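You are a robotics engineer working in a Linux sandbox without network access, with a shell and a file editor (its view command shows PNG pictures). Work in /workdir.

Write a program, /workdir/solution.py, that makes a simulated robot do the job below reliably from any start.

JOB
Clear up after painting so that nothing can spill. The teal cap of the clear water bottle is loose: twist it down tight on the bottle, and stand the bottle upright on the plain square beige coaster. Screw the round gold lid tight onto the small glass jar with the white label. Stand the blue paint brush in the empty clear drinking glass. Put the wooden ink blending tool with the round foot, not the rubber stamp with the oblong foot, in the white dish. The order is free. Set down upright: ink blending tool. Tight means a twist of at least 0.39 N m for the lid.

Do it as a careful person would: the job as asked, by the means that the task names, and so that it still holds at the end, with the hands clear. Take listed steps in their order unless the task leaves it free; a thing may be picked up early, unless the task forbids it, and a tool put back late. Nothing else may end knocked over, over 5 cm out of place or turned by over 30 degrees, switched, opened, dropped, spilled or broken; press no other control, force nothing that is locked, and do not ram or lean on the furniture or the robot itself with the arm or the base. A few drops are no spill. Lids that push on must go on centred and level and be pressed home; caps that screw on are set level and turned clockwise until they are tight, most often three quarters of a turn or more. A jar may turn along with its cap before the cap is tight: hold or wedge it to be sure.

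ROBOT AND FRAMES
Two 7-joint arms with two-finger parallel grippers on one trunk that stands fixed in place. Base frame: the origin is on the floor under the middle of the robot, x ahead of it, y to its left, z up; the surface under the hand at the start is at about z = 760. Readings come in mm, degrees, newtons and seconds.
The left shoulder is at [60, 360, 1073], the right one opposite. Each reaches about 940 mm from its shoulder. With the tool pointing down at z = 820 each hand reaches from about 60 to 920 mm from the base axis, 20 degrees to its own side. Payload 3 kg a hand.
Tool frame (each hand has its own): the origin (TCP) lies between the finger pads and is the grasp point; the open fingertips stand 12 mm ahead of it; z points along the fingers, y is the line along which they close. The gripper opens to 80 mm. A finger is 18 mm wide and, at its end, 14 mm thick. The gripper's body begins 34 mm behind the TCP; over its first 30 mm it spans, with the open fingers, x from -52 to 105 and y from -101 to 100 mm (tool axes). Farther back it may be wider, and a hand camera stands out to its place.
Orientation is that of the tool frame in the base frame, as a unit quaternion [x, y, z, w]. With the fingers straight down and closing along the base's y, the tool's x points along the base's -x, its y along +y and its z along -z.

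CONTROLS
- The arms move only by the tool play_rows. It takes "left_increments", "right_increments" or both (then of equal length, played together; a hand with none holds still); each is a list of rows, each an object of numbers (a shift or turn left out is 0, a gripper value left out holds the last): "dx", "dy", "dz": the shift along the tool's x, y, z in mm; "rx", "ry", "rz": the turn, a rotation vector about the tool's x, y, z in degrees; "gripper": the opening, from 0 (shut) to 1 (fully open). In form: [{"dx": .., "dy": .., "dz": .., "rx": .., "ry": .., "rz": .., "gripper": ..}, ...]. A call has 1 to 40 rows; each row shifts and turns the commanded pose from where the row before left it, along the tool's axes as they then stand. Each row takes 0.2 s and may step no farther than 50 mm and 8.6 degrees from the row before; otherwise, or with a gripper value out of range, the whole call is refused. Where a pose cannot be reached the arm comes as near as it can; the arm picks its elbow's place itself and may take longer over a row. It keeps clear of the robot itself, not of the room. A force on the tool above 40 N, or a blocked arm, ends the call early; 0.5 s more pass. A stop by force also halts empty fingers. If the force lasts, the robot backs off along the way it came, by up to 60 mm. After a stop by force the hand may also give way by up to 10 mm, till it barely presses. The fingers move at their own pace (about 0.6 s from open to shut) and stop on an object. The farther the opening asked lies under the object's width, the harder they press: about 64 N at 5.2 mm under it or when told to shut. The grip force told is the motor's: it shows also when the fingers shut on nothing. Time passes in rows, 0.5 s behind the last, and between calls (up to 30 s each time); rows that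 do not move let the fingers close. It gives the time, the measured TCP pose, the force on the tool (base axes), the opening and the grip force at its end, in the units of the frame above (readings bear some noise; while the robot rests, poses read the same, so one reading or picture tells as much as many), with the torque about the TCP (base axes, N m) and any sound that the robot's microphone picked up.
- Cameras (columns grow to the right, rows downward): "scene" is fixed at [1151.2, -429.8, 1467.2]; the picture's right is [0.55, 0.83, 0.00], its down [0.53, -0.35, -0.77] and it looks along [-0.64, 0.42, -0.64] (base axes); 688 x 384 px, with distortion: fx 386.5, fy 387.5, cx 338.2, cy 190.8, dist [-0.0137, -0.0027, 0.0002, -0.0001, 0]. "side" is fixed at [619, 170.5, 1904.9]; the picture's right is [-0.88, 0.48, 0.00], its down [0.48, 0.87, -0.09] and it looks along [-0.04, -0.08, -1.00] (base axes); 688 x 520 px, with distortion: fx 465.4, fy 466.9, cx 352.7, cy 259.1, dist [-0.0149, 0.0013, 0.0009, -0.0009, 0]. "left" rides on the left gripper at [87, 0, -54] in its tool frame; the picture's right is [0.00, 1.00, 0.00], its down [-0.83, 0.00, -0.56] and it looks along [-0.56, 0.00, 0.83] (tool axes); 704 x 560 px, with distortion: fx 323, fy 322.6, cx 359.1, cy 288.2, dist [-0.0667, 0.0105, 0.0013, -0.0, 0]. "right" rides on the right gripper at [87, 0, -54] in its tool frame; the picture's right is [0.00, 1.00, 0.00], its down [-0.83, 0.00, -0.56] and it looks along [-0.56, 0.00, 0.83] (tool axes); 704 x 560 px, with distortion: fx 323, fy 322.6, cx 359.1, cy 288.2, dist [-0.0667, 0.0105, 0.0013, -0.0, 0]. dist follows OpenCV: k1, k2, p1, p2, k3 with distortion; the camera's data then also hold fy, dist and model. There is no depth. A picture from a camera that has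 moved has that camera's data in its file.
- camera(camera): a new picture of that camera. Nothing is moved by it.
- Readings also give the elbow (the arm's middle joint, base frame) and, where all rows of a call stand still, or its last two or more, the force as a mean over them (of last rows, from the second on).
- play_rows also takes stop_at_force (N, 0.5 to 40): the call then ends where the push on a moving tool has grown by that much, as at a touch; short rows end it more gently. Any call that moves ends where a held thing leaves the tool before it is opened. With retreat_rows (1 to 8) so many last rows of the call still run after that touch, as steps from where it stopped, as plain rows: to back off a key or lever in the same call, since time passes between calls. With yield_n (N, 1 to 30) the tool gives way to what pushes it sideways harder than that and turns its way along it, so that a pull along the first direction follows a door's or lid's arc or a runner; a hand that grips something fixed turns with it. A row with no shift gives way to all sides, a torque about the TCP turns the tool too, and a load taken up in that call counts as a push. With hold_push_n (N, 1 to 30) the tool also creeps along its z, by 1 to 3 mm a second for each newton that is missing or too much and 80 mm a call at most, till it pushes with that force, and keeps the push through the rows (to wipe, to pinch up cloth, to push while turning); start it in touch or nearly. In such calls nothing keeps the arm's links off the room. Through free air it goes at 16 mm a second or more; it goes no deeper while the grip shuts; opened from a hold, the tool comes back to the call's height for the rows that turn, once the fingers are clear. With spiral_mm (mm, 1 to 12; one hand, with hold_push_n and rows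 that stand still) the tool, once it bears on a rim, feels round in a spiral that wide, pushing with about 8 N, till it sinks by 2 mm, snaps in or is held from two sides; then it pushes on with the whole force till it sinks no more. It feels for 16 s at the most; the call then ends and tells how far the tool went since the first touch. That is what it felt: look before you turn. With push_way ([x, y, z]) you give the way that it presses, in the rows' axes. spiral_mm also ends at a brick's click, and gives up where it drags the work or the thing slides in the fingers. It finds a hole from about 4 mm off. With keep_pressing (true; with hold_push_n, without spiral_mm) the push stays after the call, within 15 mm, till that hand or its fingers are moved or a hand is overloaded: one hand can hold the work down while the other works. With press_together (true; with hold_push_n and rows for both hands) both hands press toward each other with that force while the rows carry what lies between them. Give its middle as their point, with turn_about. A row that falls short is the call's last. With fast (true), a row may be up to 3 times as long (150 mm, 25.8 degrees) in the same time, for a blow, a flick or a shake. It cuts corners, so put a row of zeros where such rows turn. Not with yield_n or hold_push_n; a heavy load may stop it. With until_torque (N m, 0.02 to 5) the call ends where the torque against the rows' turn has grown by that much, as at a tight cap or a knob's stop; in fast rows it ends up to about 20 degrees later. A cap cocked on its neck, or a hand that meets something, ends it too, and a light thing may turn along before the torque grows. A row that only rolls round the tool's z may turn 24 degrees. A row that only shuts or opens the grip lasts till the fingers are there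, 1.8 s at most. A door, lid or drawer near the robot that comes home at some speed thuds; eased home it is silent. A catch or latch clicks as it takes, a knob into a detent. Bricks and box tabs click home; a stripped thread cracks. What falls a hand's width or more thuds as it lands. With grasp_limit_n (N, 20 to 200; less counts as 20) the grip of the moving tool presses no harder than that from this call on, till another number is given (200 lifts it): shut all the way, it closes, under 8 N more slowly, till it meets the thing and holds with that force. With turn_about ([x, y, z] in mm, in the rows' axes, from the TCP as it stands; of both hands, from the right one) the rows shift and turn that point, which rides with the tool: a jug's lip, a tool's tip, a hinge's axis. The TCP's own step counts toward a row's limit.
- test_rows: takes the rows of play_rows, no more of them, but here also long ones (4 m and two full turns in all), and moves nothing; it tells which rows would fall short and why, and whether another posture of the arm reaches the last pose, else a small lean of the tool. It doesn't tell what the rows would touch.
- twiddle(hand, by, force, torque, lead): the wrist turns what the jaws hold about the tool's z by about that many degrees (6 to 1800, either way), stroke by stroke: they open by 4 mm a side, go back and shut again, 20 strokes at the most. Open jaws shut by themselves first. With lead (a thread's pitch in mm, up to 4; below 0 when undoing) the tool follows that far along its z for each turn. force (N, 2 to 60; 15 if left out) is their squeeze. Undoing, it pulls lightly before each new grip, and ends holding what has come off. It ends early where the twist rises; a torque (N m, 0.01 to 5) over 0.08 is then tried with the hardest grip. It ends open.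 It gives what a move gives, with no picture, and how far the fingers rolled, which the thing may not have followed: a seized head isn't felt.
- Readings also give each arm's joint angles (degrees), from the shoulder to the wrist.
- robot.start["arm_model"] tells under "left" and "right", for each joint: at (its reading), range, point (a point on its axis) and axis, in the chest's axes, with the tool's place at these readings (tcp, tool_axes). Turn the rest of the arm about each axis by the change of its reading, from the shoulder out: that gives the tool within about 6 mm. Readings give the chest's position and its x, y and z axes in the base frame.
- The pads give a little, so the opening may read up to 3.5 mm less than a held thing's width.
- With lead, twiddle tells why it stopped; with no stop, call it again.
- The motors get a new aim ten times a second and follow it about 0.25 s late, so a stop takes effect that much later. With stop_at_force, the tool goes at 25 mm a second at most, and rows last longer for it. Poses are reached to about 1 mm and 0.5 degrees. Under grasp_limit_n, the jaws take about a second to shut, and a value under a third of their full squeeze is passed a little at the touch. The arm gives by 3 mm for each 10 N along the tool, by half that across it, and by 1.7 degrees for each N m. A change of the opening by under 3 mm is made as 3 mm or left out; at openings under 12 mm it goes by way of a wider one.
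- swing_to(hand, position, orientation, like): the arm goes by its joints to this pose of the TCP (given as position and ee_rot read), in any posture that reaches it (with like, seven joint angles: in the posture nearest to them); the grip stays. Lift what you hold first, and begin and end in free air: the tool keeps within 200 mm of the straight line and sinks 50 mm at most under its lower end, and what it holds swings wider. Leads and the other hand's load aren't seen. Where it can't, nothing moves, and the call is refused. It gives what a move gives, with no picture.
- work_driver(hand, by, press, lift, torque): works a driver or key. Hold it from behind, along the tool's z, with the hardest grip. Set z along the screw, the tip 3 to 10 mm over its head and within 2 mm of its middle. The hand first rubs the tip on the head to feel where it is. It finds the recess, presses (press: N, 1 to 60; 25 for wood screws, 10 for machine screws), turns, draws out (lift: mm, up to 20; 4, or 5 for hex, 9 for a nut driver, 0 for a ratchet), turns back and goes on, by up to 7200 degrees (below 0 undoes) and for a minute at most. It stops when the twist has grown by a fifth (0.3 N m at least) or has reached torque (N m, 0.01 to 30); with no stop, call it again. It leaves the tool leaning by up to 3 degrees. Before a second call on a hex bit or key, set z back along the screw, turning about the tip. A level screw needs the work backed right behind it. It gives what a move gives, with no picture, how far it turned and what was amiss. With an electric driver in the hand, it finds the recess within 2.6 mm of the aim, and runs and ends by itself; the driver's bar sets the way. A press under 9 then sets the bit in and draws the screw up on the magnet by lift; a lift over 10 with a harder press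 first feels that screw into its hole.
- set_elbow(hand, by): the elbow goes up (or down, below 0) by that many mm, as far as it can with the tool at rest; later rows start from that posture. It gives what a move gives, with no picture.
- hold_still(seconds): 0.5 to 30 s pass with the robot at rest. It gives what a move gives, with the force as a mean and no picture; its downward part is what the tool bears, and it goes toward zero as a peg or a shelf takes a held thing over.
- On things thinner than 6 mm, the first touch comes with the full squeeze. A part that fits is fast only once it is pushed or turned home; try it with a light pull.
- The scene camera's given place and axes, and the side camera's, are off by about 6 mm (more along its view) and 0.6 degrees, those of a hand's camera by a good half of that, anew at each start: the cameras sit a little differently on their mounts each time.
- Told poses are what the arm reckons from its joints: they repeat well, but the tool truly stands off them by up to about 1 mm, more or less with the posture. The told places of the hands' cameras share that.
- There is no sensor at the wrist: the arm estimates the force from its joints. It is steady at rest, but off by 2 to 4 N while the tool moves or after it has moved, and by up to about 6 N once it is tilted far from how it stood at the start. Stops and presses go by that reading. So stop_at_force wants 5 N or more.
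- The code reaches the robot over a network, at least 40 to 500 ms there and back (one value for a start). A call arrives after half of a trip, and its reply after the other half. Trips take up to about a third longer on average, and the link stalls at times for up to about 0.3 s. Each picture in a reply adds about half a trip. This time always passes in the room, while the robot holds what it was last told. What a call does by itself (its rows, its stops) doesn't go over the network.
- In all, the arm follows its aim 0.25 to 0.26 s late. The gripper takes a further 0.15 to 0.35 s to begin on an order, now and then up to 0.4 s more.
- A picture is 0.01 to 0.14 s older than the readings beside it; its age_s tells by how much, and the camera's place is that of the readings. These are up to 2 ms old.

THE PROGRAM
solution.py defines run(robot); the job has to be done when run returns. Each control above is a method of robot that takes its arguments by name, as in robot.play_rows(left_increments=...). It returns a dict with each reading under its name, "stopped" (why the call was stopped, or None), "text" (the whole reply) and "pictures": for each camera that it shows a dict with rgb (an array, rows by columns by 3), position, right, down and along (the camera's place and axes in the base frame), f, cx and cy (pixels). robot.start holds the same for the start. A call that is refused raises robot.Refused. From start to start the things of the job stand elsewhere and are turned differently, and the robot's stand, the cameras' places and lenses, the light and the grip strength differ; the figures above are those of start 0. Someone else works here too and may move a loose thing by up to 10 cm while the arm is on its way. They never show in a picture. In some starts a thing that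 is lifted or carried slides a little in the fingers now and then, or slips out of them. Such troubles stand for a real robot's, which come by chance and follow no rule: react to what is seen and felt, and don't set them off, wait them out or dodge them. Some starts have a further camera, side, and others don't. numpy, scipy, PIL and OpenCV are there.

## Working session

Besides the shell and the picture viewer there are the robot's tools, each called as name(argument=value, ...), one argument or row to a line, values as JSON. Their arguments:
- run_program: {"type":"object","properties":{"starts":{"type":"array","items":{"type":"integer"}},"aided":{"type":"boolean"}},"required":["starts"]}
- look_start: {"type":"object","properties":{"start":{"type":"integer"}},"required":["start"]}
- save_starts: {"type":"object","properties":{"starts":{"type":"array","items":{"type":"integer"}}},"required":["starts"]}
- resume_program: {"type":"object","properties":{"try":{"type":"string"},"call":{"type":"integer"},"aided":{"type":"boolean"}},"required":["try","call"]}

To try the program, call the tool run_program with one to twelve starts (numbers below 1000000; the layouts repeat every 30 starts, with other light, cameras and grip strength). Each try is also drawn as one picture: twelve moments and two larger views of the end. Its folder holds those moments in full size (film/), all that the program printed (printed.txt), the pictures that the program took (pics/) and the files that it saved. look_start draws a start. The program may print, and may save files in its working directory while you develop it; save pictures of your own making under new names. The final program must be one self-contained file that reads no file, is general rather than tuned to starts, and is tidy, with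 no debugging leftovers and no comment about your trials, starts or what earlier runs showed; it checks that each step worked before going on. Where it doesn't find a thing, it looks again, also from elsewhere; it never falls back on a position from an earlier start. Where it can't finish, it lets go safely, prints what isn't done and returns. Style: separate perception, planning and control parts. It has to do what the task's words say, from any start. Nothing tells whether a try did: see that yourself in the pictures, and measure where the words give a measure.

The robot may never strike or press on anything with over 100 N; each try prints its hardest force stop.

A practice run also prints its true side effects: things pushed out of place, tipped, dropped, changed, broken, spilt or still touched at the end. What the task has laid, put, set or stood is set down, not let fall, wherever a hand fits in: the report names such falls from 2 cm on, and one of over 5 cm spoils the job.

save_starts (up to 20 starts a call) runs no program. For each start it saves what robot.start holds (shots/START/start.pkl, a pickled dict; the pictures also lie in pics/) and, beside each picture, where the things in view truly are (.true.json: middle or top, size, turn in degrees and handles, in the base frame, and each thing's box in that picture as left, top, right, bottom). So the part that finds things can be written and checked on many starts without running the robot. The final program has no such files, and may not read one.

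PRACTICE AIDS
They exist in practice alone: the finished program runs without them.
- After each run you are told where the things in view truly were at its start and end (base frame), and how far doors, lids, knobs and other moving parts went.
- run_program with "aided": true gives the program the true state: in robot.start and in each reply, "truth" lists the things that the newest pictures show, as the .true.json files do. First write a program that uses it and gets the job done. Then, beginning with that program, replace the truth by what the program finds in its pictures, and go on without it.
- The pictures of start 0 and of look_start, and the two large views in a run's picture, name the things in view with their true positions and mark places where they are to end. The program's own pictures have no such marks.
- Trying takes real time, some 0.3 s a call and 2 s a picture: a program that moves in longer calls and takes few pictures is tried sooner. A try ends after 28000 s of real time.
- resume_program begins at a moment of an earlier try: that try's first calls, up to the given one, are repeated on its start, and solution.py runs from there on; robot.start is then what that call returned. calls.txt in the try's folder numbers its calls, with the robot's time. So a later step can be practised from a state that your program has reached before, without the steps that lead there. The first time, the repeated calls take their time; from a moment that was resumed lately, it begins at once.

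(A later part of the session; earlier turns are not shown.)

```bash
cd /workdir && sed -n 301,600p src/d_control.py
```

```text
        way = [at_height(pose, self.hands.pose(hand)[2]), shifted(pose, 10 * UP)]
        self.hands.follow({hand: way}, SLOW, stop_at_force=TOUCH_N)
        return self.hands.feel_down(hand, pose)

    def set_down(self, hand, pose):
        """Lower the load till it stands, let go and rise."""
        name = self.loads[hand].name
        self.lower(hand, pose)
        self.hands.set_opening(hand, GRIPS[name].opening)
        del self.loads[hand]
        self.scene.things[name] = Sighting(*pose[:2], 0.0, 1.0)
        self.hands.move(hand, shifted(self.hands.pose(hand), 35 * UP), STEADY)

    def shift(self, name, place, spin=0.0):
        """Take a round thing to a bare place, turning it by about `spin`; tells by how much it did turn."""
        hand, grasp = required(plan_transfer(self.scene, name, place, spin=spin), f"the {name} cannot be moved")
        self.take(hand, name, grasp)
        pose = plan_pose(self.scene, hand, name, place, 0.0, grasp[4], grasp[3] + spin)[0]
        self.carry(hand, pose)
        self.set_down(hand, pose)
        return pose[3] - grasp[3]

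    def stand_on(self, name, target):
        """Stand a round thing in the middle of a target, by way of the other hand if need be."""
        scene, support = self.scene, SUPPORT[target]
        if not plan_transfer(scene, name, scene.things[target], support):
            self.shift(name, required(plan_relay(scene, name, 45.0), f"there is no room to pass the {name} on"))
        hand, grasp = required(plan_transfer(scene, name, scene.things[target], support),
                               f"no hand can take the {name} to the {target}")

        def plan():
            pose, merit = plan_pose(scene, hand, name, scene.things[target], support, grasp[4], grasp[3])
            return pose if np.isfinite(merit) else None

        self.take(hand, name, grasp)
        self.set_down(hand, self.carry_to(hand, target, plan, 130.0))

    def stand_up(self, name):
        """If the thing has fallen over, stand it on the table again."""
        fallen = f"fallen {name}"
        if fallen in self.scene.things:
            hand, grasp, pose = required(plan_righting(self.scene, fallen), f"no hand can stand the {name} up")
            self.take_lying(hand, fallen, grasp)
            self.carry(hand, pose)
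            self.set_down(hand, pose)
            raise Trouble(f"the {name} had to be stood up")

    def let_go(self):
        """Put back what a hand still carries, and get both hands clear."""
        for hand in HANDS:
            load = self.loads.pop(hand, None)
            if load:
                self.hands.play({hand: [{}] * 3})
            if load and self.hands.opening(hand) > 3:
                self.loads[hand] = load._replace(width=self.hands.opening(hand))
                if apart(self.hands.pose(hand), load.grasp) > 5:
                    self.carry(hand, load.grasp)
                self.set_down(hand, load.grasp)
            if self.hands.readings[f"{hand}_grasp_force"] > 5:
                self.hands.set_opening(hand, min(self.hands.opening(hand) + 16, 80))
            self.hands.rise(hand)


class Job(Worker):
    """The four tasks."""

    def __init__(self, robot):
        super().__init__(robot)
        self.run_down, self.tight = set(), set()
        self.jar_home, self.jar_spin = None, 0.0

    def open_tasks(self):
        """What is still to do, by the latest look: descriptions, each with the step that does it."""
        things = self.scene.things

        def within(name, place, distance):
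            return name in things and place is not None and apart(things[name], place) < distance

        tasks = (
            ("the ink blending tool does not stand in the dish", self.put_tool_away,
             within("tool", things.get("dish"), 28)),
            ("the bottle's cap is not tight", self.close_bottle, "bottle" in self.tight),
            ("the bottle does not stand on the coaster", self.put_bottle_away,
             within("bottle", things.get("coaster"), 14)),
            ("the gold lid is not tight on the jar", self.close_jar, "closed jar" in self.tight & things.keys()),
            ("the jar is not back in its place", self.put_jar_back, self.jar_home is None),
            ("the brush does not stand in the glass", self.put_brush_away, "standing brush" in things))
        return {description: step for description, step, done in tasks if not done}

    def expect(self, *names):
        """Make sure that these things are there, and have not fallen over."""
        for name in names:
            self.stand_up(name)
            required(self.scene.things.get(name), f"the {name} is not found")

    def put_tool_away(self):
        self.expect("tool", "dish")
        self.stand_on("tool", "dish")

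    def put_bottle_away(self):
        self.expect("bottle", "coaster")
        if "bottle" not in self.run_down:
            raise Trouble("the bottle cannot be lifted by its loose cap")
        self.stand_on("bottle", "coaster")

    def close_bottle(self):
        self.expect("bottle")
        scene = self.scene
        if "bottle" not in self.run_down:
            hand, first, angle = required(plan_cap_roll(scene), "there is no room for a hand over the bottle")
            self.grasp(hand, "bottle", first)
            self.roll_down(hand, "bottle", angle)
        if plan_hold(scene, "bottle").merit < 0:
            coaster = scene.things.get("coaster")
            if coaster and plan_holds(scene, "bottle", [coaster[:2]], SUPPORT["coaster"])[0].merit >= 0:
                self.stand_on("bottle", "coaster")
            else:
                self.shift("bottle", required(plan_workplace(scene, "bottle"), "there is no room to hold the bottle"))
        self.tighten("bottle")
        if "coaster" in scene.things and not scene.support("bottle"):
            self.put_bottle_away()

    def close_jar(self):
        scene = self.scene
        if "closed jar" not in scene.things:
            self.tight.discard("closed jar")
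            self.put_lid_on()
        if plan_hold(scene, "closed jar").merit < 0:
            spot = required(plan_workplace(scene, "closed jar"), "there is no room to hold the jar")
            self.jar_home = self.jar_home or scene.things["closed jar"]
            self.jar_spin += self.shift("closed jar", spot)
        self.tighten("closed jar")
        if self.jar_home:
            self.put_jar_back()

    def put_jar_back(self):
        self.expect("closed jar")
        if apart(self.scene.things["closed jar"], self.jar_home) > SAME_PLACE:
            self.jar_spin += self.shift("closed jar", self.jar_home, -self.jar_spin)
        self.jar_home = None

    def put_lid_on(self):
        self.expect("lid", "jar")
        scene, hands = self.scene, self.hands
        hand, grasp = required(plan_lid(scene), "no hand can take the lid to the jar")
        self.take(hand, "lid", grasp)
        underside = np.array([*scene.things["lid"][:2], TABLE + scene.support("lid")]) - hands.pose(hand)[:3]
        underside = underside @ hands.axes(hand) * (1, 0, 1)

        def roll():
            return plan_roll(scene, hand, "lid", scene.things["jar"], SUPPORT["jar"] + GRIPS["lid"].height)

        seat = at_height(self.carry_to(hand, "jar", lambda: roll()[0], 150.0), TABLE + SUPPORT["jar"])
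        sag = lid_sag(self.view(hand), hands.pose(hand)[:3] + hands.axes(hand) @ underside)
        self.seat_lid(hand, shifted(seat, sag * UP - tool_axes(seat) @ underside))
        del self.loads[hand]
        self.roll_down(hand, "closed jar", roll()[1])
        del scene.things["lid"], scene.things["jar"]

    def seat_lid(self, hand, seat):
        """Hook the lid over the neck. It is on if it sinks below the rim, or else if the jar rises with it."""
        hands = self.hands
        for way in plan_hooking(self.scene, hand, seat):
            hands.move(hand, shifted(way[0], 8 * UP), STEADY)
            hands.move(hand, way[0], SLOW)
            hands.follow({hand: way[1:]}, CREEP, stop_at_force=10)
            sunk = abs(hands.feel_down(hand, seat)) < LID_DEPTH / 2
            self.check_load(hand)
            if sunk:
                return
            hands.move(hand, shifted(seat, 55 * UP), SLOW)
            if self.look_at(hand, "jar") is None and self.lower(hand, seat) > -LID_DEPTH / 2:
                return
        raise Trouble("the lid does not sink onto the jar")

    def roll_down(self, hand, name, angle):
        """Run the gripped cap down its thread while pressing the vessel to the table, and let go."""
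        hands = self.hands
        hands.play({hand: [{}] * 8}, hold_push_n=PRESS_N)
        hands.turns[hand] -= angle / 2
        stopped = hands.play({hand: [{"rz": 8.0}] * round(angle / 8)}, hold_push_n=PRESS_N)
        if stopped:
            raise Trouble(f"the cap does not turn: {stopped}")
        hands.play({hand: [{"dz": -0.3 * PRESS_N}]})
        hands.set_opening(hand, GRIPS[name].opening)
        self.run_down.add(name)
        self.scene.things[name] = Sighting(*hands.pose(hand)[:2], 0.0, 1.0)
        hands.move(hand, shifted(hands.pose(hand), 35 * UP), STEADY)

    def tighten(self, name):
        """Hold the vessel from the side with one hand, and twist its cap tight with the other."""
        scene, hands = self.scene, self.hands
        hold = plan_hold(scene, name)
        holder = required(hold.holder, f"there is no room to hold the {name}")
        twister, grip = OTHER[holder], GRIPS[name]
        cap = np.array([*scene.things[name][:2], TABLE + scene.support(name) + grip.height, hold.pose[3], TWIST_LEAN])
        lookout = required(plan_view(scene, holder, cap[:3], np.array([*cap[:2], SAFE_Z + 8, cap[3], 15])),
                           f"the {name} cannot be looked at")
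        hands.travel({holder: lookout, twister: PARK[twister]}, {holder: 80})
        shift = self.confirm(holder, name)
        side, cap = shifted(hold.pose, shift), shifted(cap, shift)
        hands.travel({holder: at_height(backed_off(side, HOLD_APPROACH), safe_height(side))}, {})
        try:
            hands.travel({twister: backed_off(cap, 170), holder: backed_off(side, HOLD_APPROACH)},
                         {twister: grip.opening})
            self.confirm(twister, name)
            hands.approach(holder, side)
            hands.squeeze(holder, 2 * grip.foot, HOLD_N[name])
            across = hands.axes(holder)[:, 1]
            cap = shifted(cap, (hands.pose(holder) - cap)[:3] @ across * across)
            scene.things[name] = Sighting(*cap[:2], 0.0, 1.0)
            hands.move(twister, shifted(cap, 130 * UP), STEADY)
            hands.approach(twister, cap)
            strokes = int(400 / (hold.first - hold.last))
            if not any(self.twist_stroke(twister, name, cap, hold) for _ in range(strokes)):
                raise Trouble(f"the cap of the {name} does not get tight")
            self.tight.add(name)
        finally:
            hands.set_opening(twister, grip.opening)
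            hands.move(twister, at_height(hands.pose(twister), cap[2] + 150), STEADY)
            hands.move(twister, backed_off(cap, 210))
            hands.set_opening(holder, 80)
            hands.move(holder, at_height(backed_off(side, HOLD_APPROACH), hands.pose(holder)[2] + 5), STEADY)
            hands.travel(PARK, {})

    def twist_stroke(self, hand, name, cap, hold):
        """Twist the cap as far as one grip allows; tells whether it got tight."""
        hands = self.hands
        first, last = (shifted(cap, turn=turn - cap[3]) for turn in (hold.first, hold.last))
        hands.set_opening(hand, GRIPS[name].opening)
        hands.move(hand, first, STEADY)
        slack = hands.twist(hand)
        hands.squeeze(hand, GRIPS[name].width, FULL_GRIP_N)
        hands.follow({hand: last}, (5.0, 3.0), until_torque=0.35)
        firm_steps, hardest = 0, 0.0
        for _ in range(25):
            twist = hands.twist(hand) - slack
            firm_steps += twist > FIRM_NM
            hardest = max(hardest, twist)
            if twist > TIGHT_NM or firm_steps > 4:
                print(f"The cap of the {name} took a twist of {hardest:.2f} N m.")
                return True
            if hands.pose(hand)[3] < last[3] + 1:
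                break
            hands.follow({hand: shifted(hands.pose(hand), turn=-3.5)}, SLOW)
        return False

    def put_brush_away(self):
        self.expect("brush", "glass")
        scene, hands = self.scene, self.hands
        plan = plan_brush(scene)
        if plan is None:
            hand, grasp, lay = required(plan_brush_relay(scene), "no hand can take the brush to the glass")
            self.take_lying(hand, "brush", grasp)
            self.carry(hand, lay)
            self.set_down(hand, lay)
            return
        hand, grasp = plan
        held = self.take_lying(hand, "brush", grasp)
        self.carry_to(hand, "glass", lambda: plan_glass_view(scene, hand, held), 0.0)
        pose, merit = plan_standing(scene, hand, held)
        if not np.isfinite(merit):
            raise Trouble("there is no room for the hand at the glass")
        hands.move(hand, shifted(pose, OVER_GLASS * UP), STEADY)
        hands.move(hand, shifted(pose, 110 * UP), STEADY)
        self.check_load(hand)
        hands.follow({hand: shifted(pose, 8 * UP)}, SLOW, stop_at_force=TOUCH_N)
        if hands.feel_down(hand, shifted(pose, 4 * UP)) > 40:
            raise Trouble("the brush does not go into the glass")
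        hands.set_opening(hand, 50)
        del self.loads[hand]
        hands.move(hand, backed_off(hands.pose(hand), 30), STEADY)
        hands.move(hand, at_height(hands.pose(hand), SAFE_Z + 70))


def run(robot):
    job, attempts = Job(robot), Counter()
    tasks = {"the table could not be looked at": None}
    for _ in range(MOST_STEPS):
        try:
            job.let_go()
            job.survey()
            tasks = job.open_tasks()
            worth_trying = [task for task in tasks if attempts[task] < MOST_ATTEMPTS]
            if not worth_trying:
                break
            task = min(worth_trying, key=lambda task: attempts[task] // 3)
            attempts[task] += 1
            tasks[task]()
        except Trouble as trouble:
            print(f"Looking again, because {trouble}.")
    with contextlib.suppress(Trouble):
        job.let_go()
    for task in tasks:
        print(f"Not done: {task}.")
    if not tasks:
        print("The job is done.")
```

run_program(
  starts=[135,71,73,81,89,69,64,68,76,77],
  aided=true,
)

```text
start 135: the program ran to its end; ended at 479 s after 199 calls; force stops 0; side effects: none; picture: runs/022_start135/film.png
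truly, at the start (base frame, mm): water bottle middle [617.0, 62.0, 844.0], turned 46.0 degrees; chipboard blank middle [435.0, 212.0, 762.0], turned 1.0 degrees; clip jar middle [643.0, -223.0, 804.0], turned -176.0 degrees; paint brush middle [784.0, -12.0, 764.0], turned 5.0 degrees; water jar top [621.0, 230.0, 769.0], turned -77.0 degrees; ink blending tool middle [519.0, 103.0, 795.0], turned 180.0 degrees; sponge dish middle [492.0, 564.0, 776.0], turned -99.0 degrees; lid middle [617.0, 62.0, 926.0], turned 46.0 degrees; brush water glass middle [621.0, 230.0, 810.0], turned -77.0 degrees; lid middle [520.0, -170.0, 767.0], turned -90.0 degrees
truly, at the end (base frame, mm): water bottle middle [436.0, 212.0, 848.0], turned 40.0 degrees; chipboard blank middle [435.0, 212.0, 762.0], turned 1.0 degrees; clip jar middle [643.0, -221.0, 804.0], turned 177.0 degrees; paint brush middle [606.0, 209.0, 857.0], turned 62.0 degrees; water jar top [621.0, 230.0, 769.0], turned -77.0 degrees; ink blending tool middle [489.0, 564.0, 799.0], turned 179.0 degrees; sponge dish middle [492.0, 564.0, 776.0], turned -99.0 degrees; lid middle [643.0, -221.0, 844.0], turned 100.0 degrees; sponge middle [695.0, 445.0, 776.0]; label print button middle [812.0, 540.0, 822.0], slid to -0.0 (shut 0.0, open 2.0); lid middle [436.0, 212.0, 927.0], turned 130.0 degrees; rubber stamp middle [740.0, 60.0, 792.0], turned -90.0 degrees; brush water glass middle [621.0, 230.0, 810.0], turned -77.0 degrees; label printer middle [818.0, 540.0, 790.0], turned -90.0 degrees; chipboard divider middle [815.0, -84.0, 761.0], turned -88.0 degrees; ink pad lid middle [740.0, 270.0, 776.0], turned -90.0 degrees
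truly, parts that move: label print button slides from 0 (shut) to 2 (open) mm: -0 at the start, -0 to -0 on the way, -0 at the end; stapler arm turns from 0 (shut) to 9 (open) degrees: -0 at the start, -0 to -0 on the way, -0 at the end; hutch drawer slides from 0 (shut) to 164 (open) mm: 0 at the start, 0 to 0 on the way, 0 at the end
The cap of the bottle took a twist of 0.98 N m.
The cap of the closed jar took a twist of 0.82 N m.
The job is done.

start 71: the program ran to its end; ended at 682 s after 285 calls; force stops 0; side effects: none; picture: runs/022_start71/film.png
truly, at the start (base frame, mm): water bottle middle [616.0, 163.0, 844.0], turned 40.0 degrees; chipboard blank middle [558.0, 272.0, 762.0], turned -163.0 degrees; clip jar middle [556.0, -64.0, 804.0], turned -78.0 degrees; paint brush middle [699.0, -89.0, 764.0], turned 118.0 degrees; water jar top [695.0, 279.0, 769.0], turned -64.0 degrees; ink blending tool middle [701.0, 127.0, 795.0], turned 37.0 degrees; sponge dish middle [542.0, 440.0, 776.0], turned -55.0 degrees; lid middle [616.0, 163.0, 926.0], turned 40.0 degrees; lid middle [570.0, -170.0, 767.0], turned -90.0 degrees; rubber stamp middle [790.0, 60.0, 792.0], turned -90.0 degrees; brush water glass middle [695.0, 279.0, 810.0], turned -64.0 degrees; chipboard divider middle [865.0, -84.0, 761.0], turned -88.0 degrees; chipboard divider middle [865.0, -194.0, 761.0], turned -90.0 degrees; chipboard divider middle [865.0, -304.0, 761.0], turned -92.0 degrees
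truly, at the end (base frame, mm): water bottle middle [559.0, 272.0, 848.0], turned 33.0 degrees; chipboard blank middle [558.0, 272.0, 762.0], turned -163.0 degrees; clip jar middle [561.0, -62.0, 804.0], turned -75.0 degrees; paint brush middle [694.0, 254.0, 856.0], turned 89.0 degrees; water jar top [695.0, 279.0, 769.0], turned -64.0 degrees; ink blending tool middle [541.0, 439.0, 799.0], turned 37.0 degrees; sponge dish middle [542.0, 440.0, 776.0], turned -55.0 degrees; lid middle [559.0, 272.0, 927.0], turned 123.0 degrees; sponge middle [745.0, 445.0, 776.0]; brush water glass middle [695.0, 279.0, 810.0], turned -64.0 degrees; lid middle [570.0, -170.0, 767.0], turned -90.0 degrees; label print button middle [862.0, 540.0, 822.0], slid to -0.0 (shut 0.0, open 2.0); rubber stamp middle [790.0, 60.0, 792.0], turned -90.0 degrees; ink pad lid middle [790.0, 270.0, 776.0], turned -90.0 degrees; label printer middle [868.0, 540.0, 790.0], turned -90.0 degrees; ink pad lid middle [790.0, 160.0, 776.0], turned -90.0 degrees
truly, parts that move: label print button slides from 0 (shut) to 2 (open) mm: -0 at the start, -0 to -0 on the way, -0 at the end; stapler arm turns from 0 (shut) to 9 (open) degrees: -0 at the start, -0 to -0 on the way, -0 at the end
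The cap of the bottle took a twist of 0.86 N m.
Looking again, because the fingers shut to 40 mm instead of 47.
Looking again, because the fingers shut to 40 mm instead of 47.
Looking again, because the fingers shut to 40 mm instead of 47.
Looking again, because the fingers shut to 40 mm instead of 47.
Not done: the gold lid is not tight on the jar.

start 73: the program ran to its end; ended at 605 s after 227 calls; force stops 0; side effects: none; picture: runs/022_start73/film.png
truly, at the start (base frame, mm): water bottle middle [714.0, -182.0, 844.0], turned 7.0 degrees; chipboard blank middle [623.0, -62.0, 762.0], turned -52.0 degrees; clip jar middle [510.0, -36.0, 804.0], turned -157.0 degrees; paint brush middle [699.0, -384.0, 764.0], turned -33.0 degrees; water jar top [601.0, 42.0, 769.0], turned -2.0 degrees; ink blending tool middle [738.0, -42.0, 795.0], turned -63.0 degrees; sponge dish middle [546.0, 369.0, 776.0], turned 54.0 degrees; lid middle [714.0, -182.0, 926.0], turned 7.0 degrees; brush water glass middle [601.0, 42.0, 810.0], turned -2.0 degrees; ink pad lid middle [790.0, 170.0, 776.0], turned -90.0 degrees; ink pad middle [790.0, 170.0, 768.0], turned -90.0 degrees; ink pad lid middle [790.0, 60.0, 776.0], turned -90.0 degrees; ink pad middle [790.0, 60.0, 768.0], turned -90.0 degrees; sponge middle [745.0, 345.0, 776.0]; lid middle [570.0, -270.0, 767.0], turned -90.0 degrees; rubber stamp middle [790.0, -40.0, 792.0], turned -90.0 degrees
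truly, at the end (base frame, mm): water bottle middle [623.0, -64.0, 848.0], turned -3.0 degrees; chipboard blank middle [623.0, -62.0, 762.0], turned -52.0 degrees; clip jar middle [513.0, -34.0, 804.0], turned -164.0 degrees; paint brush middle [609.0, 18.0, 857.0], turned 113.0 degrees; water jar top [601.0, 42.0, 769.0], turned -2.0 degrees; ink blending tool middle [546.0, 368.0, 799.0], turned -63.0 degrees; sponge dish middle [546.0, 369.0, 776.0], turned 54.0 degrees; lid middle [623.0, -64.0, 927.0], turned 88.0 degrees; lid middle [513.0, -34.0, 844.0], turned 19.0 degrees; brush water glass middle [601.0, 42.0, 810.0], turned -2.0 degrees; rubber stamp middle [790.0, -40.0, 792.0], turned -90.0 degrees; label print button middle [862.0, 440.0, 822.0], slid to -0.0 (shut 0.0, open 2.0); sponge middle [745.0, 345.0, 776.0]; ink pad lid middle [790.0, 60.0, 776.0], turned -90.0 degrees; ink pad middle [790.0, 60.0, 768.0], turned -90.0 degrees; spray bottle trigger middle [1025.0, 476.0, 985.0], turned to -0.0 degrees (shut 0.0, open 20.0)
truly, parts that move: label print button slides from 0 (shut) to 2 (open) mm: -0 at the start, -0 to -0 on the way, -0 at the end; top desk drawer slides from 0 (shut) to 400 (open) mm: 0 at the start, 0 to 0 on the way, 0 at the end; stapler arm turns from 0 (shut) to 9 (open) degrees: -0 at the start, -0 to -0 on the way, -0 at the end; hutch drawer slides from 0 (shut) to 164 (open) mm: 0 at the start, 0 to 0 on the way, 0 at the end; spray bottle trigger turns from 0 (shut) to 20 (open) degrees: -0 at the start, -0 to -0 on the way, -0 at the end
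The cap of the bottle took a twist of 0.79 N m.
The cap of the closed jar took a twist of 0.90 N m.
The job is done.

start 81: the program ran to its end; ended at 598 s after 236 calls; force stops 0; side effects: none; picture: runs/022_start81/film.png
truly, at the start (base frame, mm): water bottle middle [719.0, 61.0, 844.0], turned 171.0 degrees; chipboard blank middle [593.0, 65.0, 762.0], turned 106.0 degrees; clip jar middle [633.0, -48.0, 804.0], turned 155.0 degrees; paint brush middle [611.0, -329.0, 764.0], turned 46.0 degrees; water jar top [662.0, 184.0, 769.0], turned 24.0 degrees; ink blending tool middle [665.0, -170.0, 795.0], turned -9.0 degrees; sponge dish middle [603.0, 412.0, 776.0], turned -49.0 degrees; lid middle [719.0, 61.0, 926.0], turned 171.0 degrees; brush water glass middle [662.0, 184.0, 810.0], turned 24.0 degrees; lid middle [570.0, -170.0, 767.0], turned -90.0 degrees; ink pad lid middle [790.0, 270.0, 776.0], turned -90.0 degrees; ink pad lid middle [790.0, 160.0, 776.0], turned -90.0 degrees; ink pad middle [790.0, 270.0, 768.0], turned -90.0 degrees; ink pad middle [790.0, 160.0, 768.0], turned -90.0 degrees; sponge middle [745.0, 445.0, 776.0]; rubber stamp middle [790.0, 60.0, 792.0], turned -90.0 degrees
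truly, at the end (base frame, mm): water bottle middle [595.0, 61.0, 848.0], turned 164.0 degrees; chipboard blank middle [593.0, 65.0, 762.0], turned 106.0 degrees; clip jar middle [635.0, -46.0, 804.0], turned 146.0 degrees; paint brush middle [685.0, 173.0, 856.0], turned 158.0 degrees; water jar top [662.0, 184.0, 769.0], turned 24.0 degrees; ink blending tool middle [601.0, 413.0, 799.0], turned -9.0 degrees; sponge dish middle [603.0, 412.0, 776.0], turned -49.0 degrees; lid middle [595.0, 61.0, 927.0], turned -106.0 degrees; lid middle [635.0, -46.0, 844.0], turned 140.0 degrees; sponge middle [745.0, 445.0, 776.0]; label print button middle [862.0, 540.0, 822.0], slid to -0.0 (shut 0.0, open 2.0); rubber stamp middle [790.0, 60.0, 792.0], turned -90.0 degrees; brush water glass middle [662.0, 184.0, 810.0], turned 24.0 degrees; ink pad lid middle [790.0, 270.0, 776.0], turned -90.0 degrees; label printer middle [868.0, 540.0, 790.0], turned -90.0 degrees; ink pad lid middle [790.0, 160.0, 776.0], turned -90.0 degrees
truly, parts that move: label print button slides from 0 (shut) to 2 (open) mm: -0 at the start, -0 to -0 on the way, -0 at the end
The cap of the bottle took a twist of 0.86 N m.
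The cap of the closed jar took a twist of 0.74 N m.
The job is done.

start 89: the program ran to its end; ended at 636 s after 241 calls; force stops 0; side effects: none; picture: runs/022_start89/film.png
truly, at the start (base frame, mm): water bottle middle [528.0, -45.0, 844.0], turned 68.0 degrees; chipboard blank middle [504.0, 48.0, 762.0], turned 13.0 degrees; clip jar middle [503.0, -142.0, 804.0], turned -142.0 degrees; paint brush middle [723.0, -70.0, 764.0], turned 104.0 degrees; water jar top [690.0, 263.0, 769.0], turned 22.0 degrees; ink blending tool middle [645.0, -54.0, 795.0], turned -90.0 degrees; sponge dish middle [548.0, 195.0, 776.0], turned 169.0 degrees; lid middle [528.0, -45.0, 926.0], turned 68.0 degrees; lid middle [570.0, -220.0, 767.0], turned -90.0 degrees; brush water glass middle [690.0, 263.0, 810.0], turned 22.0 degrees; chipboard divider middle [865.0, -244.0, 761.0], turned -90.0 degrees; chipboard divider middle [865.0, -354.0, 761.0], turned -92.0 degrees; washi tape roll middle [800.0, -470.0, 767.0], turned -90.0 degrees; chipboard divider middle [865.0, -134.0, 761.0], turned -88.0 degrees; ink pad lid middle [790.0, 220.0, 776.0], turned -90.0 degrees; ink pad middle [790.0, 220.0, 768.0], turned -90.0 degrees
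truly, at the end (base frame, mm): water bottle middle [505.0, 49.0, 848.0], turned 51.0 degrees; chipboard blank middle [504.0, 48.0, 762.0], turned 13.0 degrees; clip jar middle [505.0, -140.0, 804.0], turned -156.0 degrees; paint brush middle [695.0, 238.0, 856.0], turned 96.0 degrees; water jar top [690.0, 263.0, 769.0], turned 22.0 degrees; ink blending tool middle [547.0, 195.0, 799.0], turned -93.0 degrees; sponge dish middle [548.0, 195.0, 776.0], turned 169.0 degrees; lid middle [505.0, 49.0, 927.0], turned 141.0 degrees; lid middle [505.0, -140.0, 844.0], turned 8.0 degrees; sponge middle [745.0, 395.0, 776.0]; label print button middle [862.0, 490.0, 822.0], slid to -0.0 (shut 0.0, open 2.0); rubber stamp middle [790.0, 10.0, 792.0], turned -90.0 degrees; brush water glass middle [690.0, 263.0, 810.0], turned 22.0 degrees; ink pad lid middle [790.0, 110.0, 776.0], turned -90.0 degrees; ink pad middle [790.0, 110.0, 768.0], turned -90.0 degrees; label printer middle [868.0, 490.0, 790.0], turned -90.0 degrees
truly, parts that move: label print button slides from 0 (shut) to 2 (open) mm: -0 at the start, -0 to -0 on the way, -0 at the end; stapler arm turns from 0 (shut) to 9 (open) degrees: -0 at the start, -0 to -0 on the way, -0 at the end
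The cap of the bottle took a twist of 0.82 N m.
The cap of the closed jar took a twist of 1.27 N m.
The job is done.

start 69: the program ran to its end; ended at 640 s after 249 calls; force stops 0; side effects: none; picture: runs/022_start69/film.png
truly, at the start (base frame, mm): water bottle middle [710.0, -126.0, 844.0], turned -51.0 degrees; chipboard blank middle [501.0, -9.0, 762.0], turned 177.0 degrees; clip jar middle [734.0, -275.0, 804.0], turned -6.0 degrees; paint brush middle [581.0, -419.0, 764.0], turned 25.0 degrees; water jar top [632.0, 78.0, 769.0], turned 38.0 degrees; ink blending tool middle [522.0, 81.0, 795.0], turned 113.0 degrees; sponge dish middle [605.0, 248.0, 776.0], turned 117.0 degrees; lid middle [710.0, -126.0, 926.0], turned -51.0 degrees; brush water glass middle [632.0, 78.0, 810.0], turned 38.0 degrees; lid middle [570.0, -270.0, 767.0], turned -90.0 degrees; ink pad lid middle [790.0, 170.0, 776.0], turned -90.0 degrees; ink pad middle [790.0, 170.0, 768.0], turned -90.0 degrees; ink pad lid middle [790.0, 60.0, 776.0], turned -90.0 degrees; sponge middle [745.0, 345.0, 776.0]; ink pad middle [790.0, 60.0, 768.0], turned -90.0 degrees; rubber stamp middle [790.0, -40.0, 792.0], turned -90.0 degrees
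truly, at the end (base frame, mm): water bottle middle [502.0, -6.0, 848.0], turned -75.0 degrees; chipboard blank middle [502.0, -9.0, 762.0], turned 176.0 degrees; clip jar middle [738.0, -275.0, 804.0], turned -19.0 degrees; paint brush middle [644.0, 56.0, 856.0], turned 118.0 degrees; water jar top [632.0, 78.0, 769.0], turned 38.0 degrees; ink blending tool middle [604.0, 247.0, 799.0], turned 113.0 degrees; sponge dish middle [605.0, 248.0, 776.0], turned 117.0 degrees; lid middle [502.0, -6.0, 927.0], turned 14.0 degrees; brush water glass middle [632.0, 78.0, 810.0], turned 38.0 degrees; lid middle [738.0, -275.0, 844.0], turned 79.0 degrees; rubber stamp middle [790.0, -40.0, 792.0], turned -90.0 degrees; label print button middle [862.0, 440.0, 822.0], slid to -0.0 (shut 0.0, open 2.0); sponge middle [745.0, 345.0, 776.0]; ink pad lid middle [790.0, 60.0, 776.0], turned -90.0 degrees; ink pad middle [790.0, 60.0, 768.0], turned -90.0 degrees; spray bottle trigger middle [1025.0, 476.0, 985.0], turned to -0.0 degrees (shut 0.0, open 20.0)
truly, parts that move: label print button slides from 0 (shut) to 2 (open) mm: -0 at the start, -0 to -0 on the way, -0 at the end; spray bottle trigger turns from 0 (shut) to 20 (open) degrees: -0 at the start, -0 to -0 on the way, -0 at the end; stapler arm turns from 0 (shut) to 9 (open) degrees: -0 at the start, -0 to -0 on the way, -0 at the end
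The cap of the bottle took a twist of 0.85 N m.
The cap of the closed jar took a twist of 1.02 N m.
The job is done.

start 64: the program ran to its end; ended at 490 s after 209 calls; force stops 0; side effects: none; picture: runs/022_start64/film.png
truly, at the start (base frame, mm): water bottle middle [654.0, -42.0, 844.0], turned -141.0 degrees; chipboard blank middle [502.0, 154.0, 762.0], turned 122.0 degrees; clip jar middle [667.0, 93.0, 804.0], turned 146.0 degrees; paint brush middle [681.0, -399.0, 764.0], turned -106.0 degrees; water jar top [669.0, 234.0, 769.0], turned -144.0 degrees; ink blending tool middle [571.0, -63.0, 795.0], turned 145.0 degrees; sponge dish middle [516.0, 395.0, 776.0], turned 58.0 degrees; brush water glass middle [669.0, 234.0, 810.0], turned -144.0 degrees; lid middle [654.0, -42.0, 926.0], turned -141.0 degrees; ink pad lid middle [790.0, 220.0, 776.0], turned -90.0 degrees; ink pad middle [790.0, 220.0, 768.0], turned -90.0 degrees; sponge middle [745.0, 395.0, 776.0]; ink pad lid middle [790.0, 110.0, 776.0], turned -90.0 degrees; ink pad middle [790.0, 110.0, 768.0], turned -90.0 degrees; lid middle [570.0, -220.0, 767.0], turned -90.0 degrees; rubber stamp middle [790.0, 10.0, 792.0], turned -90.0 degrees
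truly, at the end (base frame, mm): water bottle middle [504.0, 152.0, 848.0], turned -144.0 degrees; chipboard blank middle [502.0, 154.0, 762.0], turned 122.0 degrees; clip jar middle [666.0, 98.0, 804.0], turned 139.0 degrees; paint brush middle [671.0, 258.0, 857.0], turned -93.0 degrees; water jar top [669.0, 234.0, 769.0], turned -144.0 degrees; ink blending tool middle [514.0, 396.0, 799.0], turned 145.0 degrees; sponge dish middle [516.0, 395.0, 776.0], turned 58.0 degrees; lid middle [504.0, 152.0, 927.0], turned -54.0 degrees; lid middle [666.0, 98.0, 844.0], turned 114.0 degrees; sponge middle [745.0, 395.0, 776.0]; label print button middle [862.0, 490.0, 822.0], slid to -0.0 (shut 0.0, open 2.0); rubber stamp middle [790.0, 10.0, 792.0], turned -90.0 degrees; brush water glass middle [669.0, 234.0, 810.0], turned -144.0 degrees; ink pad lid middle [790.0, 110.0, 776.0], turned -90.0 degrees; ink pad middle [790.0, 110.0, 768.0], turned -90.0 degrees; label printer middle [868.0, 490.0, 790.0], turned -90.0 degrees
truly, parts that move: label print button slides from 0 (shut) to 2 (open) mm: -0 at the start, -0 to -0 on the way, -0 at the end; top desk drawer slides from 0 (shut) to 400 (open) mm: 0 at the start, 0 to 0 on the way, 0 at the end; hutch drawer slides from 0 (shut) to 164 (open) mm: 0 at the start, 0 to 0 on the way, 0 at the end
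The cap of the bottle took a twist of 1.08 N m.
The cap of the closed jar took a twist of 0.89 N m.
The job is done.

start 68: the program ran to its end; ended at 534 s after 211 calls; force stops 0; side effects: none; picture: runs/022_start68/film.png
truly, at the start (base frame, mm): water bottle middle [676.0, -107.0, 844.0], turned 22.0 degrees; chipboard blank middle [537.0, 150.0, 762.0], turned 177.0 degrees; clip jar middle [575.0, 13.0, 804.0], turned 29.0 degrees; paint brush middle [621.0, -404.0, 764.0], turned -96.0 degrees; water jar top [647.0, 288.0, 769.0], turned -171.0 degrees; ink blending tool middle [437.0, -175.0, 795.0], turned 170.0 degrees; sponge dish middle [489.0, 294.0, 776.0], turned 173.0 degrees; lid middle [676.0, -107.0, 926.0], turned 22.0 degrees; brush water glass middle [647.0, 288.0, 810.0], turned -171.0 degrees; lid middle [520.0, -220.0, 767.0], turned -90.0 degrees; ink pad lid middle [740.0, 220.0, 776.0], turned -90.0 degrees; ink pad middle [740.0, 220.0, 768.0], turned -90.0 degrees; ink pad lid middle [740.0, 110.0, 776.0], turned -90.0 degrees; ink pad middle [740.0, 110.0, 768.0], turned -90.0 degrees; sponge middle [695.0, 395.0, 776.0]; rubber stamp middle [740.0, 10.0, 792.0], turned -90.0 degrees
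truly, at the end (base frame, mm): water bottle middle [538.0, 151.0, 848.0], turned 15.0 degrees; chipboard blank middle [537.0, 150.0, 762.0], turned 177.0 degrees; clip jar middle [575.0, 15.0, 804.0], turned 22.0 degrees; paint brush middle [672.0, 290.0, 856.0], turned -173.0 degrees; water jar top [647.0, 288.0, 769.0], turned -171.0 degrees; ink blending tool middle [489.0, 292.0, 799.0], turned 170.0 degrees; sponge dish middle [489.0, 294.0, 776.0], turned 173.0 degrees; lid middle [574.0, 15.0, 844.0], turned 127.0 degrees; lid middle [538.0, 151.0, 927.0], turned 105.0 degrees; label print button middle [812.0, 490.0, 822.0], slid to -0.0 (shut 0.0, open 2.0); sponge middle [695.0, 395.0, 776.0]; rubber stamp middle [740.0, 10.0, 792.0], turned -90.0 degrees; brush water glass middle [647.0, 288.0, 810.0], turned -171.0 degrees; ink pad lid middle [740.0, 110.0, 776.0], turned -90.0 degrees; label printer middle [818.0, 490.0, 790.0], turned -90.0 degrees; ink pad middle [740.0, 110.0, 768.0], turned -90.0 degrees
truly, parts that move: label print button slides from 0 (shut) to 2 (open) mm: -0 at the start, -0 to -0 on the way, -0 at the end; stapler arm turns from 0 (shut) to 9 (open) degrees: -0 at the start, -0 to -0 on the way, -0 at the end; hutch drawer slides from 0 (shut) to 164 (open) mm: 0 at the start, 0 to 0 on the way, 0 at the end
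The cap of the bottle took a twist of 0.86 N m.
The cap of the closed jar took a twist of 1.00 N m.
The job is done.

start 76: the program ran to its end; ended at 577 s after 225 calls; force stops 0; side effects: none; picture: runs/022_start76/film.png
truly, at the start (base frame, mm): water bottle middle [636.0, 8.0, 844.0], turned -146.0 degrees; chipboard blank middle [632.0, 133.0, 762.0], turned 84.0 degrees; clip jar middle [627.0, -408.0, 804.0], turned 119.0 degrees; paint brush middle [691.0, -175.0, 764.0], turned 106.0 degrees; water jar top [508.0, 204.0, 769.0], turned 99.0 degrees; ink blending tool middle [584.0, -132.0, 795.0], turned -128.0 degrees; sponge dish middle [529.0, 470.0, 776.0], turned -49.0 degrees; lid middle [636.0, 8.0, 926.0], turned -146.0 degrees; brush water glass middle [508.0, 204.0, 810.0], turned 99.0 degrees; lid middle [570.0, -270.0, 767.0], turned -90.0 degrees; ink pad lid middle [790.0, 170.0, 776.0], turned -90.0 degrees; ink pad middle [790.0, 170.0, 768.0], turned -90.0 degrees; ink pad lid middle [790.0, 60.0, 776.0], turned -90.0 degrees; ink pad middle [790.0, 60.0, 768.0], turned -90.0 degrees; sponge middle [745.0, 345.0, 776.0]; rubber stamp middle [790.0, -40.0, 792.0], turned -90.0 degrees
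truly, at the end (base frame, mm): water bottle middle [635.0, 135.0, 848.0], turned -162.0 degrees; chipboard blank middle [632.0, 133.0, 762.0], turned 84.0 degrees; clip jar middle [630.0, -406.0, 804.0], turned 104.0 degrees; paint brush middle [516.0, 228.0, 856.0], turned -108.0 degrees; water jar top [508.0, 204.0, 769.0], turned 98.0 degrees; ink blending tool middle [528.0, 470.0, 799.0], turned -128.0 degrees; sponge dish middle [529.0, 470.0, 776.0], turned -49.0 degrees; lid middle [635.0, 135.0, 927.0], turned -70.0 degrees; label print button middle [862.0, 440.0, 822.0], slid to -0.0 (shut 0.0, open 2.0); rubber stamp middle [790.0, -40.0, 792.0], turned -90.0 degrees; sponge middle [745.0, 345.0, 776.0]; ink pad lid middle [790.0, 60.0, 776.0], turned -90.0 degrees; ink pad middle [790.0, 60.0, 768.0], turned -90.0 degrees; label printer middle [868.0, 440.0, 790.0], turned -90.0 degrees; brush water glass middle [508.0, 204.0, 810.0], turned 98.0 degrees; ink pad lid middle [790.0, 170.0, 776.0], turned -90.0 degrees
truly, parts that move: label print button slides from 0 (shut) to 2 (open) mm: -0 at the start, -0 to -0 on the way, -0 at the end; middle desk drawer slides from 0 (shut) to 400 (open) mm: 0 at the start, 0 to 0 on the way, 0 at the end; stapler arm turns from 0 (shut) to 9 (open) degrees: -0 at the start, -0 to -0 on the way, -0 at the end
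The cap of the bottle took a twist of 0.77 N m.
The cap of the closed jar took a twist of 1.25 N m.
The job is done.

start 77: the program ran to its end; ended at 534 s after 223 calls; force stops 0; side effects: none; picture: runs/022_start77/film.png
truly, at the start (base frame, mm): water bottle middle [666.0, 12.0, 844.0], turned -124.0 degrees; chipboard blank middle [604.0, 125.0, 762.0], turned 10.0 degrees; clip jar middle [666.0, -354.0, 804.0], turned 48.0 degrees; paint brush middle [603.0, -115.0, 764.0], turned 5.0 degrees; water jar top [493.0, 238.0, 769.0], turned 166.0 degrees; ink blending tool middle [557.0, -12.0, 795.0], turned -180.0 degrees; sponge dish middle [527.0, 392.0, 776.0], turned -108.0 degrees; lid middle [666.0, 12.0, 926.0], turned -124.0 degrees; brush water glass middle [493.0, 238.0, 810.0], turned 166.0 degrees; lid middle [570.0, -220.0, 767.0], turned -90.0 degrees; ink pad lid middle [790.0, 220.0, 776.0], turned -90.0 degrees; ink pad middle [790.0, 220.0, 768.0], turned -90.0 degrees; sponge middle [745.0, 395.0, 776.0]; ink pad lid middle [790.0, 110.0, 776.0], turned -90.0 degrees; ink pad middle [790.0, 110.0, 768.0], turned -90.0 degrees
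truly, at the end (base frame, mm): water bottle middle [608.0, 125.0, 848.0], turned -134.0 degrees; chipboard blank middle [604.0, 125.0, 762.0], turned 10.0 degrees; clip jar middle [670.0, -352.0, 804.0], turned 35.0 degrees; paint brush middle [472.0, 225.0, 857.0], turned 35.0 degrees; water jar top [493.0, 238.0, 769.0], turned 166.0 degrees; ink blending tool middle [524.0, 392.0, 799.0], turned -180.0 degrees; sponge dish middle [527.0, 392.0, 776.0], turned -108.0 degrees; lid middle [608.0, 125.0, 927.0], turned -44.0 degrees; sponge middle [745.0, 395.0, 776.0]; label print button middle [862.0, 490.0, 822.0], slid to -0.0 (shut 0.0, open 2.0); rubber stamp middle [790.0, 10.0, 792.0], turned -90.0 degrees; ink pad lid middle [790.0, 110.0, 776.0], turned -90.0 degrees; brush water glass middle [493.0, 238.0, 810.0], turned 166.0 degrees; ink pad middle [790.0, 110.0, 768.0], turned -90.0 degrees; lid middle [670.0, -352.0, 844.0], turned 69.0 degrees; spray bottle trigger middle [1025.0, 526.0, 985.0], turned to -0.0 degrees (shut 0.0, open 20.0)
truly, parts that move: label print button slides from 0 (shut) to 2 (open) mm: -0 at the start, -0 to -0 on the way, -0 at the end; spray bottle trigger turns from 0 (shut) to 20 (open) degrees: -0 at the start, -0 to -0 on the way, -0 at the end; top desk drawer slides from 0 (shut) to 400 (open) mm: 0 at the start, 0 to 0 on the way, 0 at the end; hutch drawer slides from 0 (shut) to 164 (open) mm: 0 at the start, 0 to 0 on the way, 0 at the end
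The cap of the bottle took a twist of 0.69 N m.
The cap of the closed jar took a twist of 1.33 N m.
The job is done.
```

```bash
cd /workdir; grep -n "SURVEY\|TROUBLE\|FIND" runs/022_start71/log.txt | cut -c1-420; cat dev/fa.py; cat dev/rl.py; ls runs/022_start71/pics | head -50
```

```text
11:  SURVEY 6 bottle(617 163 s0.88 e0.7) brush(698 -89 298 s0.90 e0.9) glass(696 278 s0.84 e1.7) dish(543 439 s0.63 e1.4) coaster(559 271 s0.93 e1.7) jar(556 -64 s0.73 e0.4) lid(569 -169 s0.88 e1.2) stamp(790 60 s0.46 e0.5) tool(702 126 s0.83 e1.4) 8s
17:  FIND tool 700.9 127.6 0.0 s0.95 err -0.1 0.6
24:  FIND dish 541.2 439.4 124.7 s0.78 err -0.8 -0.6
39:  SURVEY 6 bottle(617 163 s0.89 e0.6) brush(698 -89 298 s0.90 e1.0) closed jar(557 -65 s0.50 e106.2) glass(696 278 s0.87 e1.6) dish(543 439 s0.70 e1.5) coaster(559 271 s0.92 e1.7) stamp(788 59 s0.48 e1.8) tool(543 438 s0.90 e2.1) 10s
45:  FIND bottle 616.8 163.2 0.0 s0.96 err 0.8 0.2
56:  FIND bottle 617.5 163.8 0.0 s0.93 err -0.5 1.8
61:  FIND bottle 618.2 163.1 0.0 s0.74 err 0.2 1.1
86:  FIND bottle 617.8 162.0 0.0 s0.96 err -0.2 -0.0
93:  FIND coaster 559.0 271.5 17.1 s0.79 err 1.0 -0.5
108:  SURVEY 6 bottle(560 271 s0.85 e1.5) brush(698 -89 298 s0.89 e0.8) closed jar(557 -65 s0.52 e106.1) glass(696 278 s0.85 e1.5) dish(543 439 s0.63 e1.2) coaster(559 271 s0.88 e1.2) stamp(789 59 s0.49 e1.6) tool(542 438 s0.89 e1.7) 11s
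114:  FIND closed jar 559.7 -67.7 0.0 s0.56 err -10.3 102.3
121:  FIND closed jar 559.8 -70.0 0.0 s0.46 err -10.2 100.0
128:  TROUBLE the fingers shut to 40 mm instead of 47
145:  SURVEY 6 bottle(560 271 s0.84 e1.6) brush(698 -89 298 s0.90 e0.7) closed jar(558 -64 s0.49 e106.6) glass(697 278 s0.83 e1.7) dish(543 439 s0.69 e1.6) coaster(559 271 s0.89 e1.3) stamp(789 59 s0.46 e1.5) tool(543 438 s0.90 e2.1) 10s
151:  FIND closed jar 560.4 -67.1 0.0 s0.58 err -9.6 102.9
158:  FIND closed jar 561.0 -69.8 0.0 s0.45 err -9.0 100.2
165:  TROUBLE the fingers shut to 40 mm instead of 47
182:  SURVEY 6 bottle(560 271 s0.86 e1.5) brush(698 -89 298 s0.90 e1.0) closed jar(559 -64 s0.48 e106.7) glass(696 278 s0.85 e1.5) dish(543 439 s0.68 e1.3) coaster(559 271 s0.88 e1.3) stamp(790 60 s0.46 e0.1) tool(543 438 s0.90 e2.0) 11s
188:  FIND closed jar 561.9 -64.6 0.0 s0.58 err -8.1 105.4
195:  FIND closed jar 562.0 -69.3 0.0 s0.44 err -8.0 100.7
202:  TROUBLE the fingers shut to 40 mm instead of 47
219:  SURVEY 6 bottle(560 271 s0.85 e1.5) brush(698 -89 298 s0.90 e0.9) closed jar(561 -63 s0.48 e107.4) glass(696 278 s0.83 e1.7) dish(543 439 s0.67 e1.4) coaster(559 272 s0.88 e1.4) stamp(789 59 s0.49 e1.3) tool(543 438 s0.90 e1.9) 10s
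225:  FIND brush 699.2 -88.2 298.2 s0.90 err 0.2 0.8
245:  SURVEY 6 bottle(560 271 s0.83 e1.7) brush(660 49 298 s0.91 e0.1) closed jar(561 -63 s0.48 e107.7) glass(696 278 s0.83 e1.5) dish(543 439 s0.67 e1.5) coaster(559 271 s0.89 e1.3) stamp(791 60 s0.47 e0.8) tool(543 438 s0.90 e1.8) 9s
252:  FIND brush 659.8 49.7 297.8 s0.94 err -0.2 0.7
261:  FIND glass 694.4 278.3 0.0 s0.97 err -0.6 -0.7
278:  SURVEY 6 bottle(560 272 s0.85 e1.6) closed jar(561 -63 s0.48 e107.7) glass(696 278 s0.75 e1.7) dish(543 439 s0.67 e1.5) coaster(559 271 s0.89 e1.2) stamp(789 59 s0.48 e1.2) tool(543 438 s0.90 e2.0) standing brush(696 278 s0.75) 9s
284:  FIND closed jar 561.9 -62.6 0.0 s0.56 err -8.1 107.4
291:  FIND closed jar 564.0 -68.2 0.0 s0.44 err -6.0 101.8
298:  TROUBLE the fingers shut to 40 mm instead of 47
315:  SURVEY 6 bottle(560 272 s0.84 e1.3) closed jar(562 -62 s0.47 e107.9) glass(696 278 s0.75 e1.4) dish(543 439 s0.69 e1.3) coaster(559 272 s0.90 e1.1) stamp(789 59 s0.48 e1.2) tool(543 438 s0.90 e1.9) standing brush(696 278 s0.75) 9s
"""replay find_all with memory over all plain surveys; list what is wrong or missing"""
import sys; sys.path.insert(0,'/workdir/dev')
from rl import *
import cv2; cv2.setNumThreads(1)
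S=module('a','b')
for run in sys.argv[1:]:
    run=run.split('/')[-1]; P,get,cal=views(S,run); g=[]; e={}; out=[]; low={}
    for n,p in P.items():
        if '_views_from' in p['where'] and abs(p['tcp'][2]-1125)<10: g.append(n)
        else: g=[]
        if len(g)==6:
            e=S.find_all([get(k) for k in g],e); T=p['truth']; g=[]
            for k,s in e.items():
                t=T.get({'closed jar':'lid','standing brush':'glass'}.get(k,k.replace('fallen ','')))
                low[k]=min(low.get(k,1),s.score)
                if t and (S.apart(s,t)>7 or (k in('tool','bottle') and t[4]>30) or (k=='closed jar' and t[2]<830)) or 'fallen' in k: out.append('%d:%s e%.0f s%.2f'%(n,k,S.apart(s,t) if t else -1,s.score))
            if S.missing(e) or 'stamp' not in e: out.append('%d:MISSING has %s'%(n,','.join(k[:4] for k in e)))
    print(run,out,{k:round(v,2) for k,v in low.items() if v<.55},flush=True)
import sys,re,os; sys.path.insert(0,'/workdir/dev')
from ev import *
def pics(run):
    """call number -> dict(file, opening, truth, where, finds)"""
    d='/workdir/runs/'+run; fs=[f for f in sorted(glob.glob(d+'/pics/*.png'),key=lambda f:int(os.path.basename(f).split('_')[0])) if '/000_' not in f]
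    out={}; T={}; op={'L':79.9,'R':79.9}; last=None; at={}
    for l in open(d+'/log.txt'):
        if l.startswith('  FIND') and last: out[last]['finds'].append(l.strip()[5:])
        if l.startswith('  '): continue
        for n,v in re.findall(r'(\w+)\(([-\d ]+)\)',l): T[n]=tuple(map(float,v.split()))
        for h,o in re.findall(r'([LR])\[[^\]]*\] F[^o]*o([\d.]+)',l): op[h]=float(o)
        for h,o in re.findall(r'([LR])\[([^|]*)\|',l): at[h]=np.array(o.split(),float)
        if ' CAM' in l:
            f=fs[len(out)]; last=int(l.split()[0])
            out[last]=dict(file=f,opening=op['L' if 'left' in f else 'R'],tcp=at.get('L' if 'left' in f else 'R'),truth=dict(T),where=l.split()[2],finds=[])
    return out
def mk(S,p):
    v=mkview(S,p['file'],p['opening'])
    if p['tcp'] is not None: v.tcp=p['tcp']
    return v
def views(S,run):
    P=pics(run); first=[mk(S,P[n]) for n in list(P)[:6]]
    cal={h:(S.camera_mount([v for v in first if v.hand==h]),S.table_colour([v for v in first if v.hand==h])) for h in S.HANDS}
    def get(n,load=()):
        v=mk(S,P[n]); return v.developed(*cal[v.hand]).without(load)
    return P,get,cal
def show(run,ns,cols=2,size=(600,477),out='/tmp/a.png'):
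    P=pics(run); mont([load(P[n]['file'])['rgb'] for n in ns],cols,out,size,ns)
if __name__=='__main__': show(sys.argv[1],[int(a) for a in sys.argv[2:]],*( (3,(440,350)) if len(sys.argv)>6 else ()))
def surveys(S,run):
    P,get,cal=views(S,run); g=[]; last=None
    for n,p in P.items():
        if '_views_from' in p['where']:
            g.append(n)
            if len(g)==6: yield g[0],[get(k) for k in g],P[g[-1]]['truth']; g=[]
        else: g=[]
000_left.json
000_left.png
000_right.json
000_right.png
000_scene.json
000_scene.png
000_side.json
000_side.png
002_left.json
002_left.png
003_right.json
003_right.png
005_left.json
005_left.png
006_right.json
006_right.png
009_left.json
009_left.png
010_right.json
010_right.png
018_left.json
018_left.png
026_left.json
026_left.png
035_left.json
035_left.png
036_right.json
036_right.png
039_left.json
039_left.png
040_right.json
040_right.png
042_left.json
042_left.png
043_right.json
043_right.png
050_left.json
050_left.png
065_right.json
065_right.png
071_left.json
071_left.png
100_left.json
100_left.png
107_left.json
107_left.png
116_left.json
116_left.png
117_right.json
117_right.png
```

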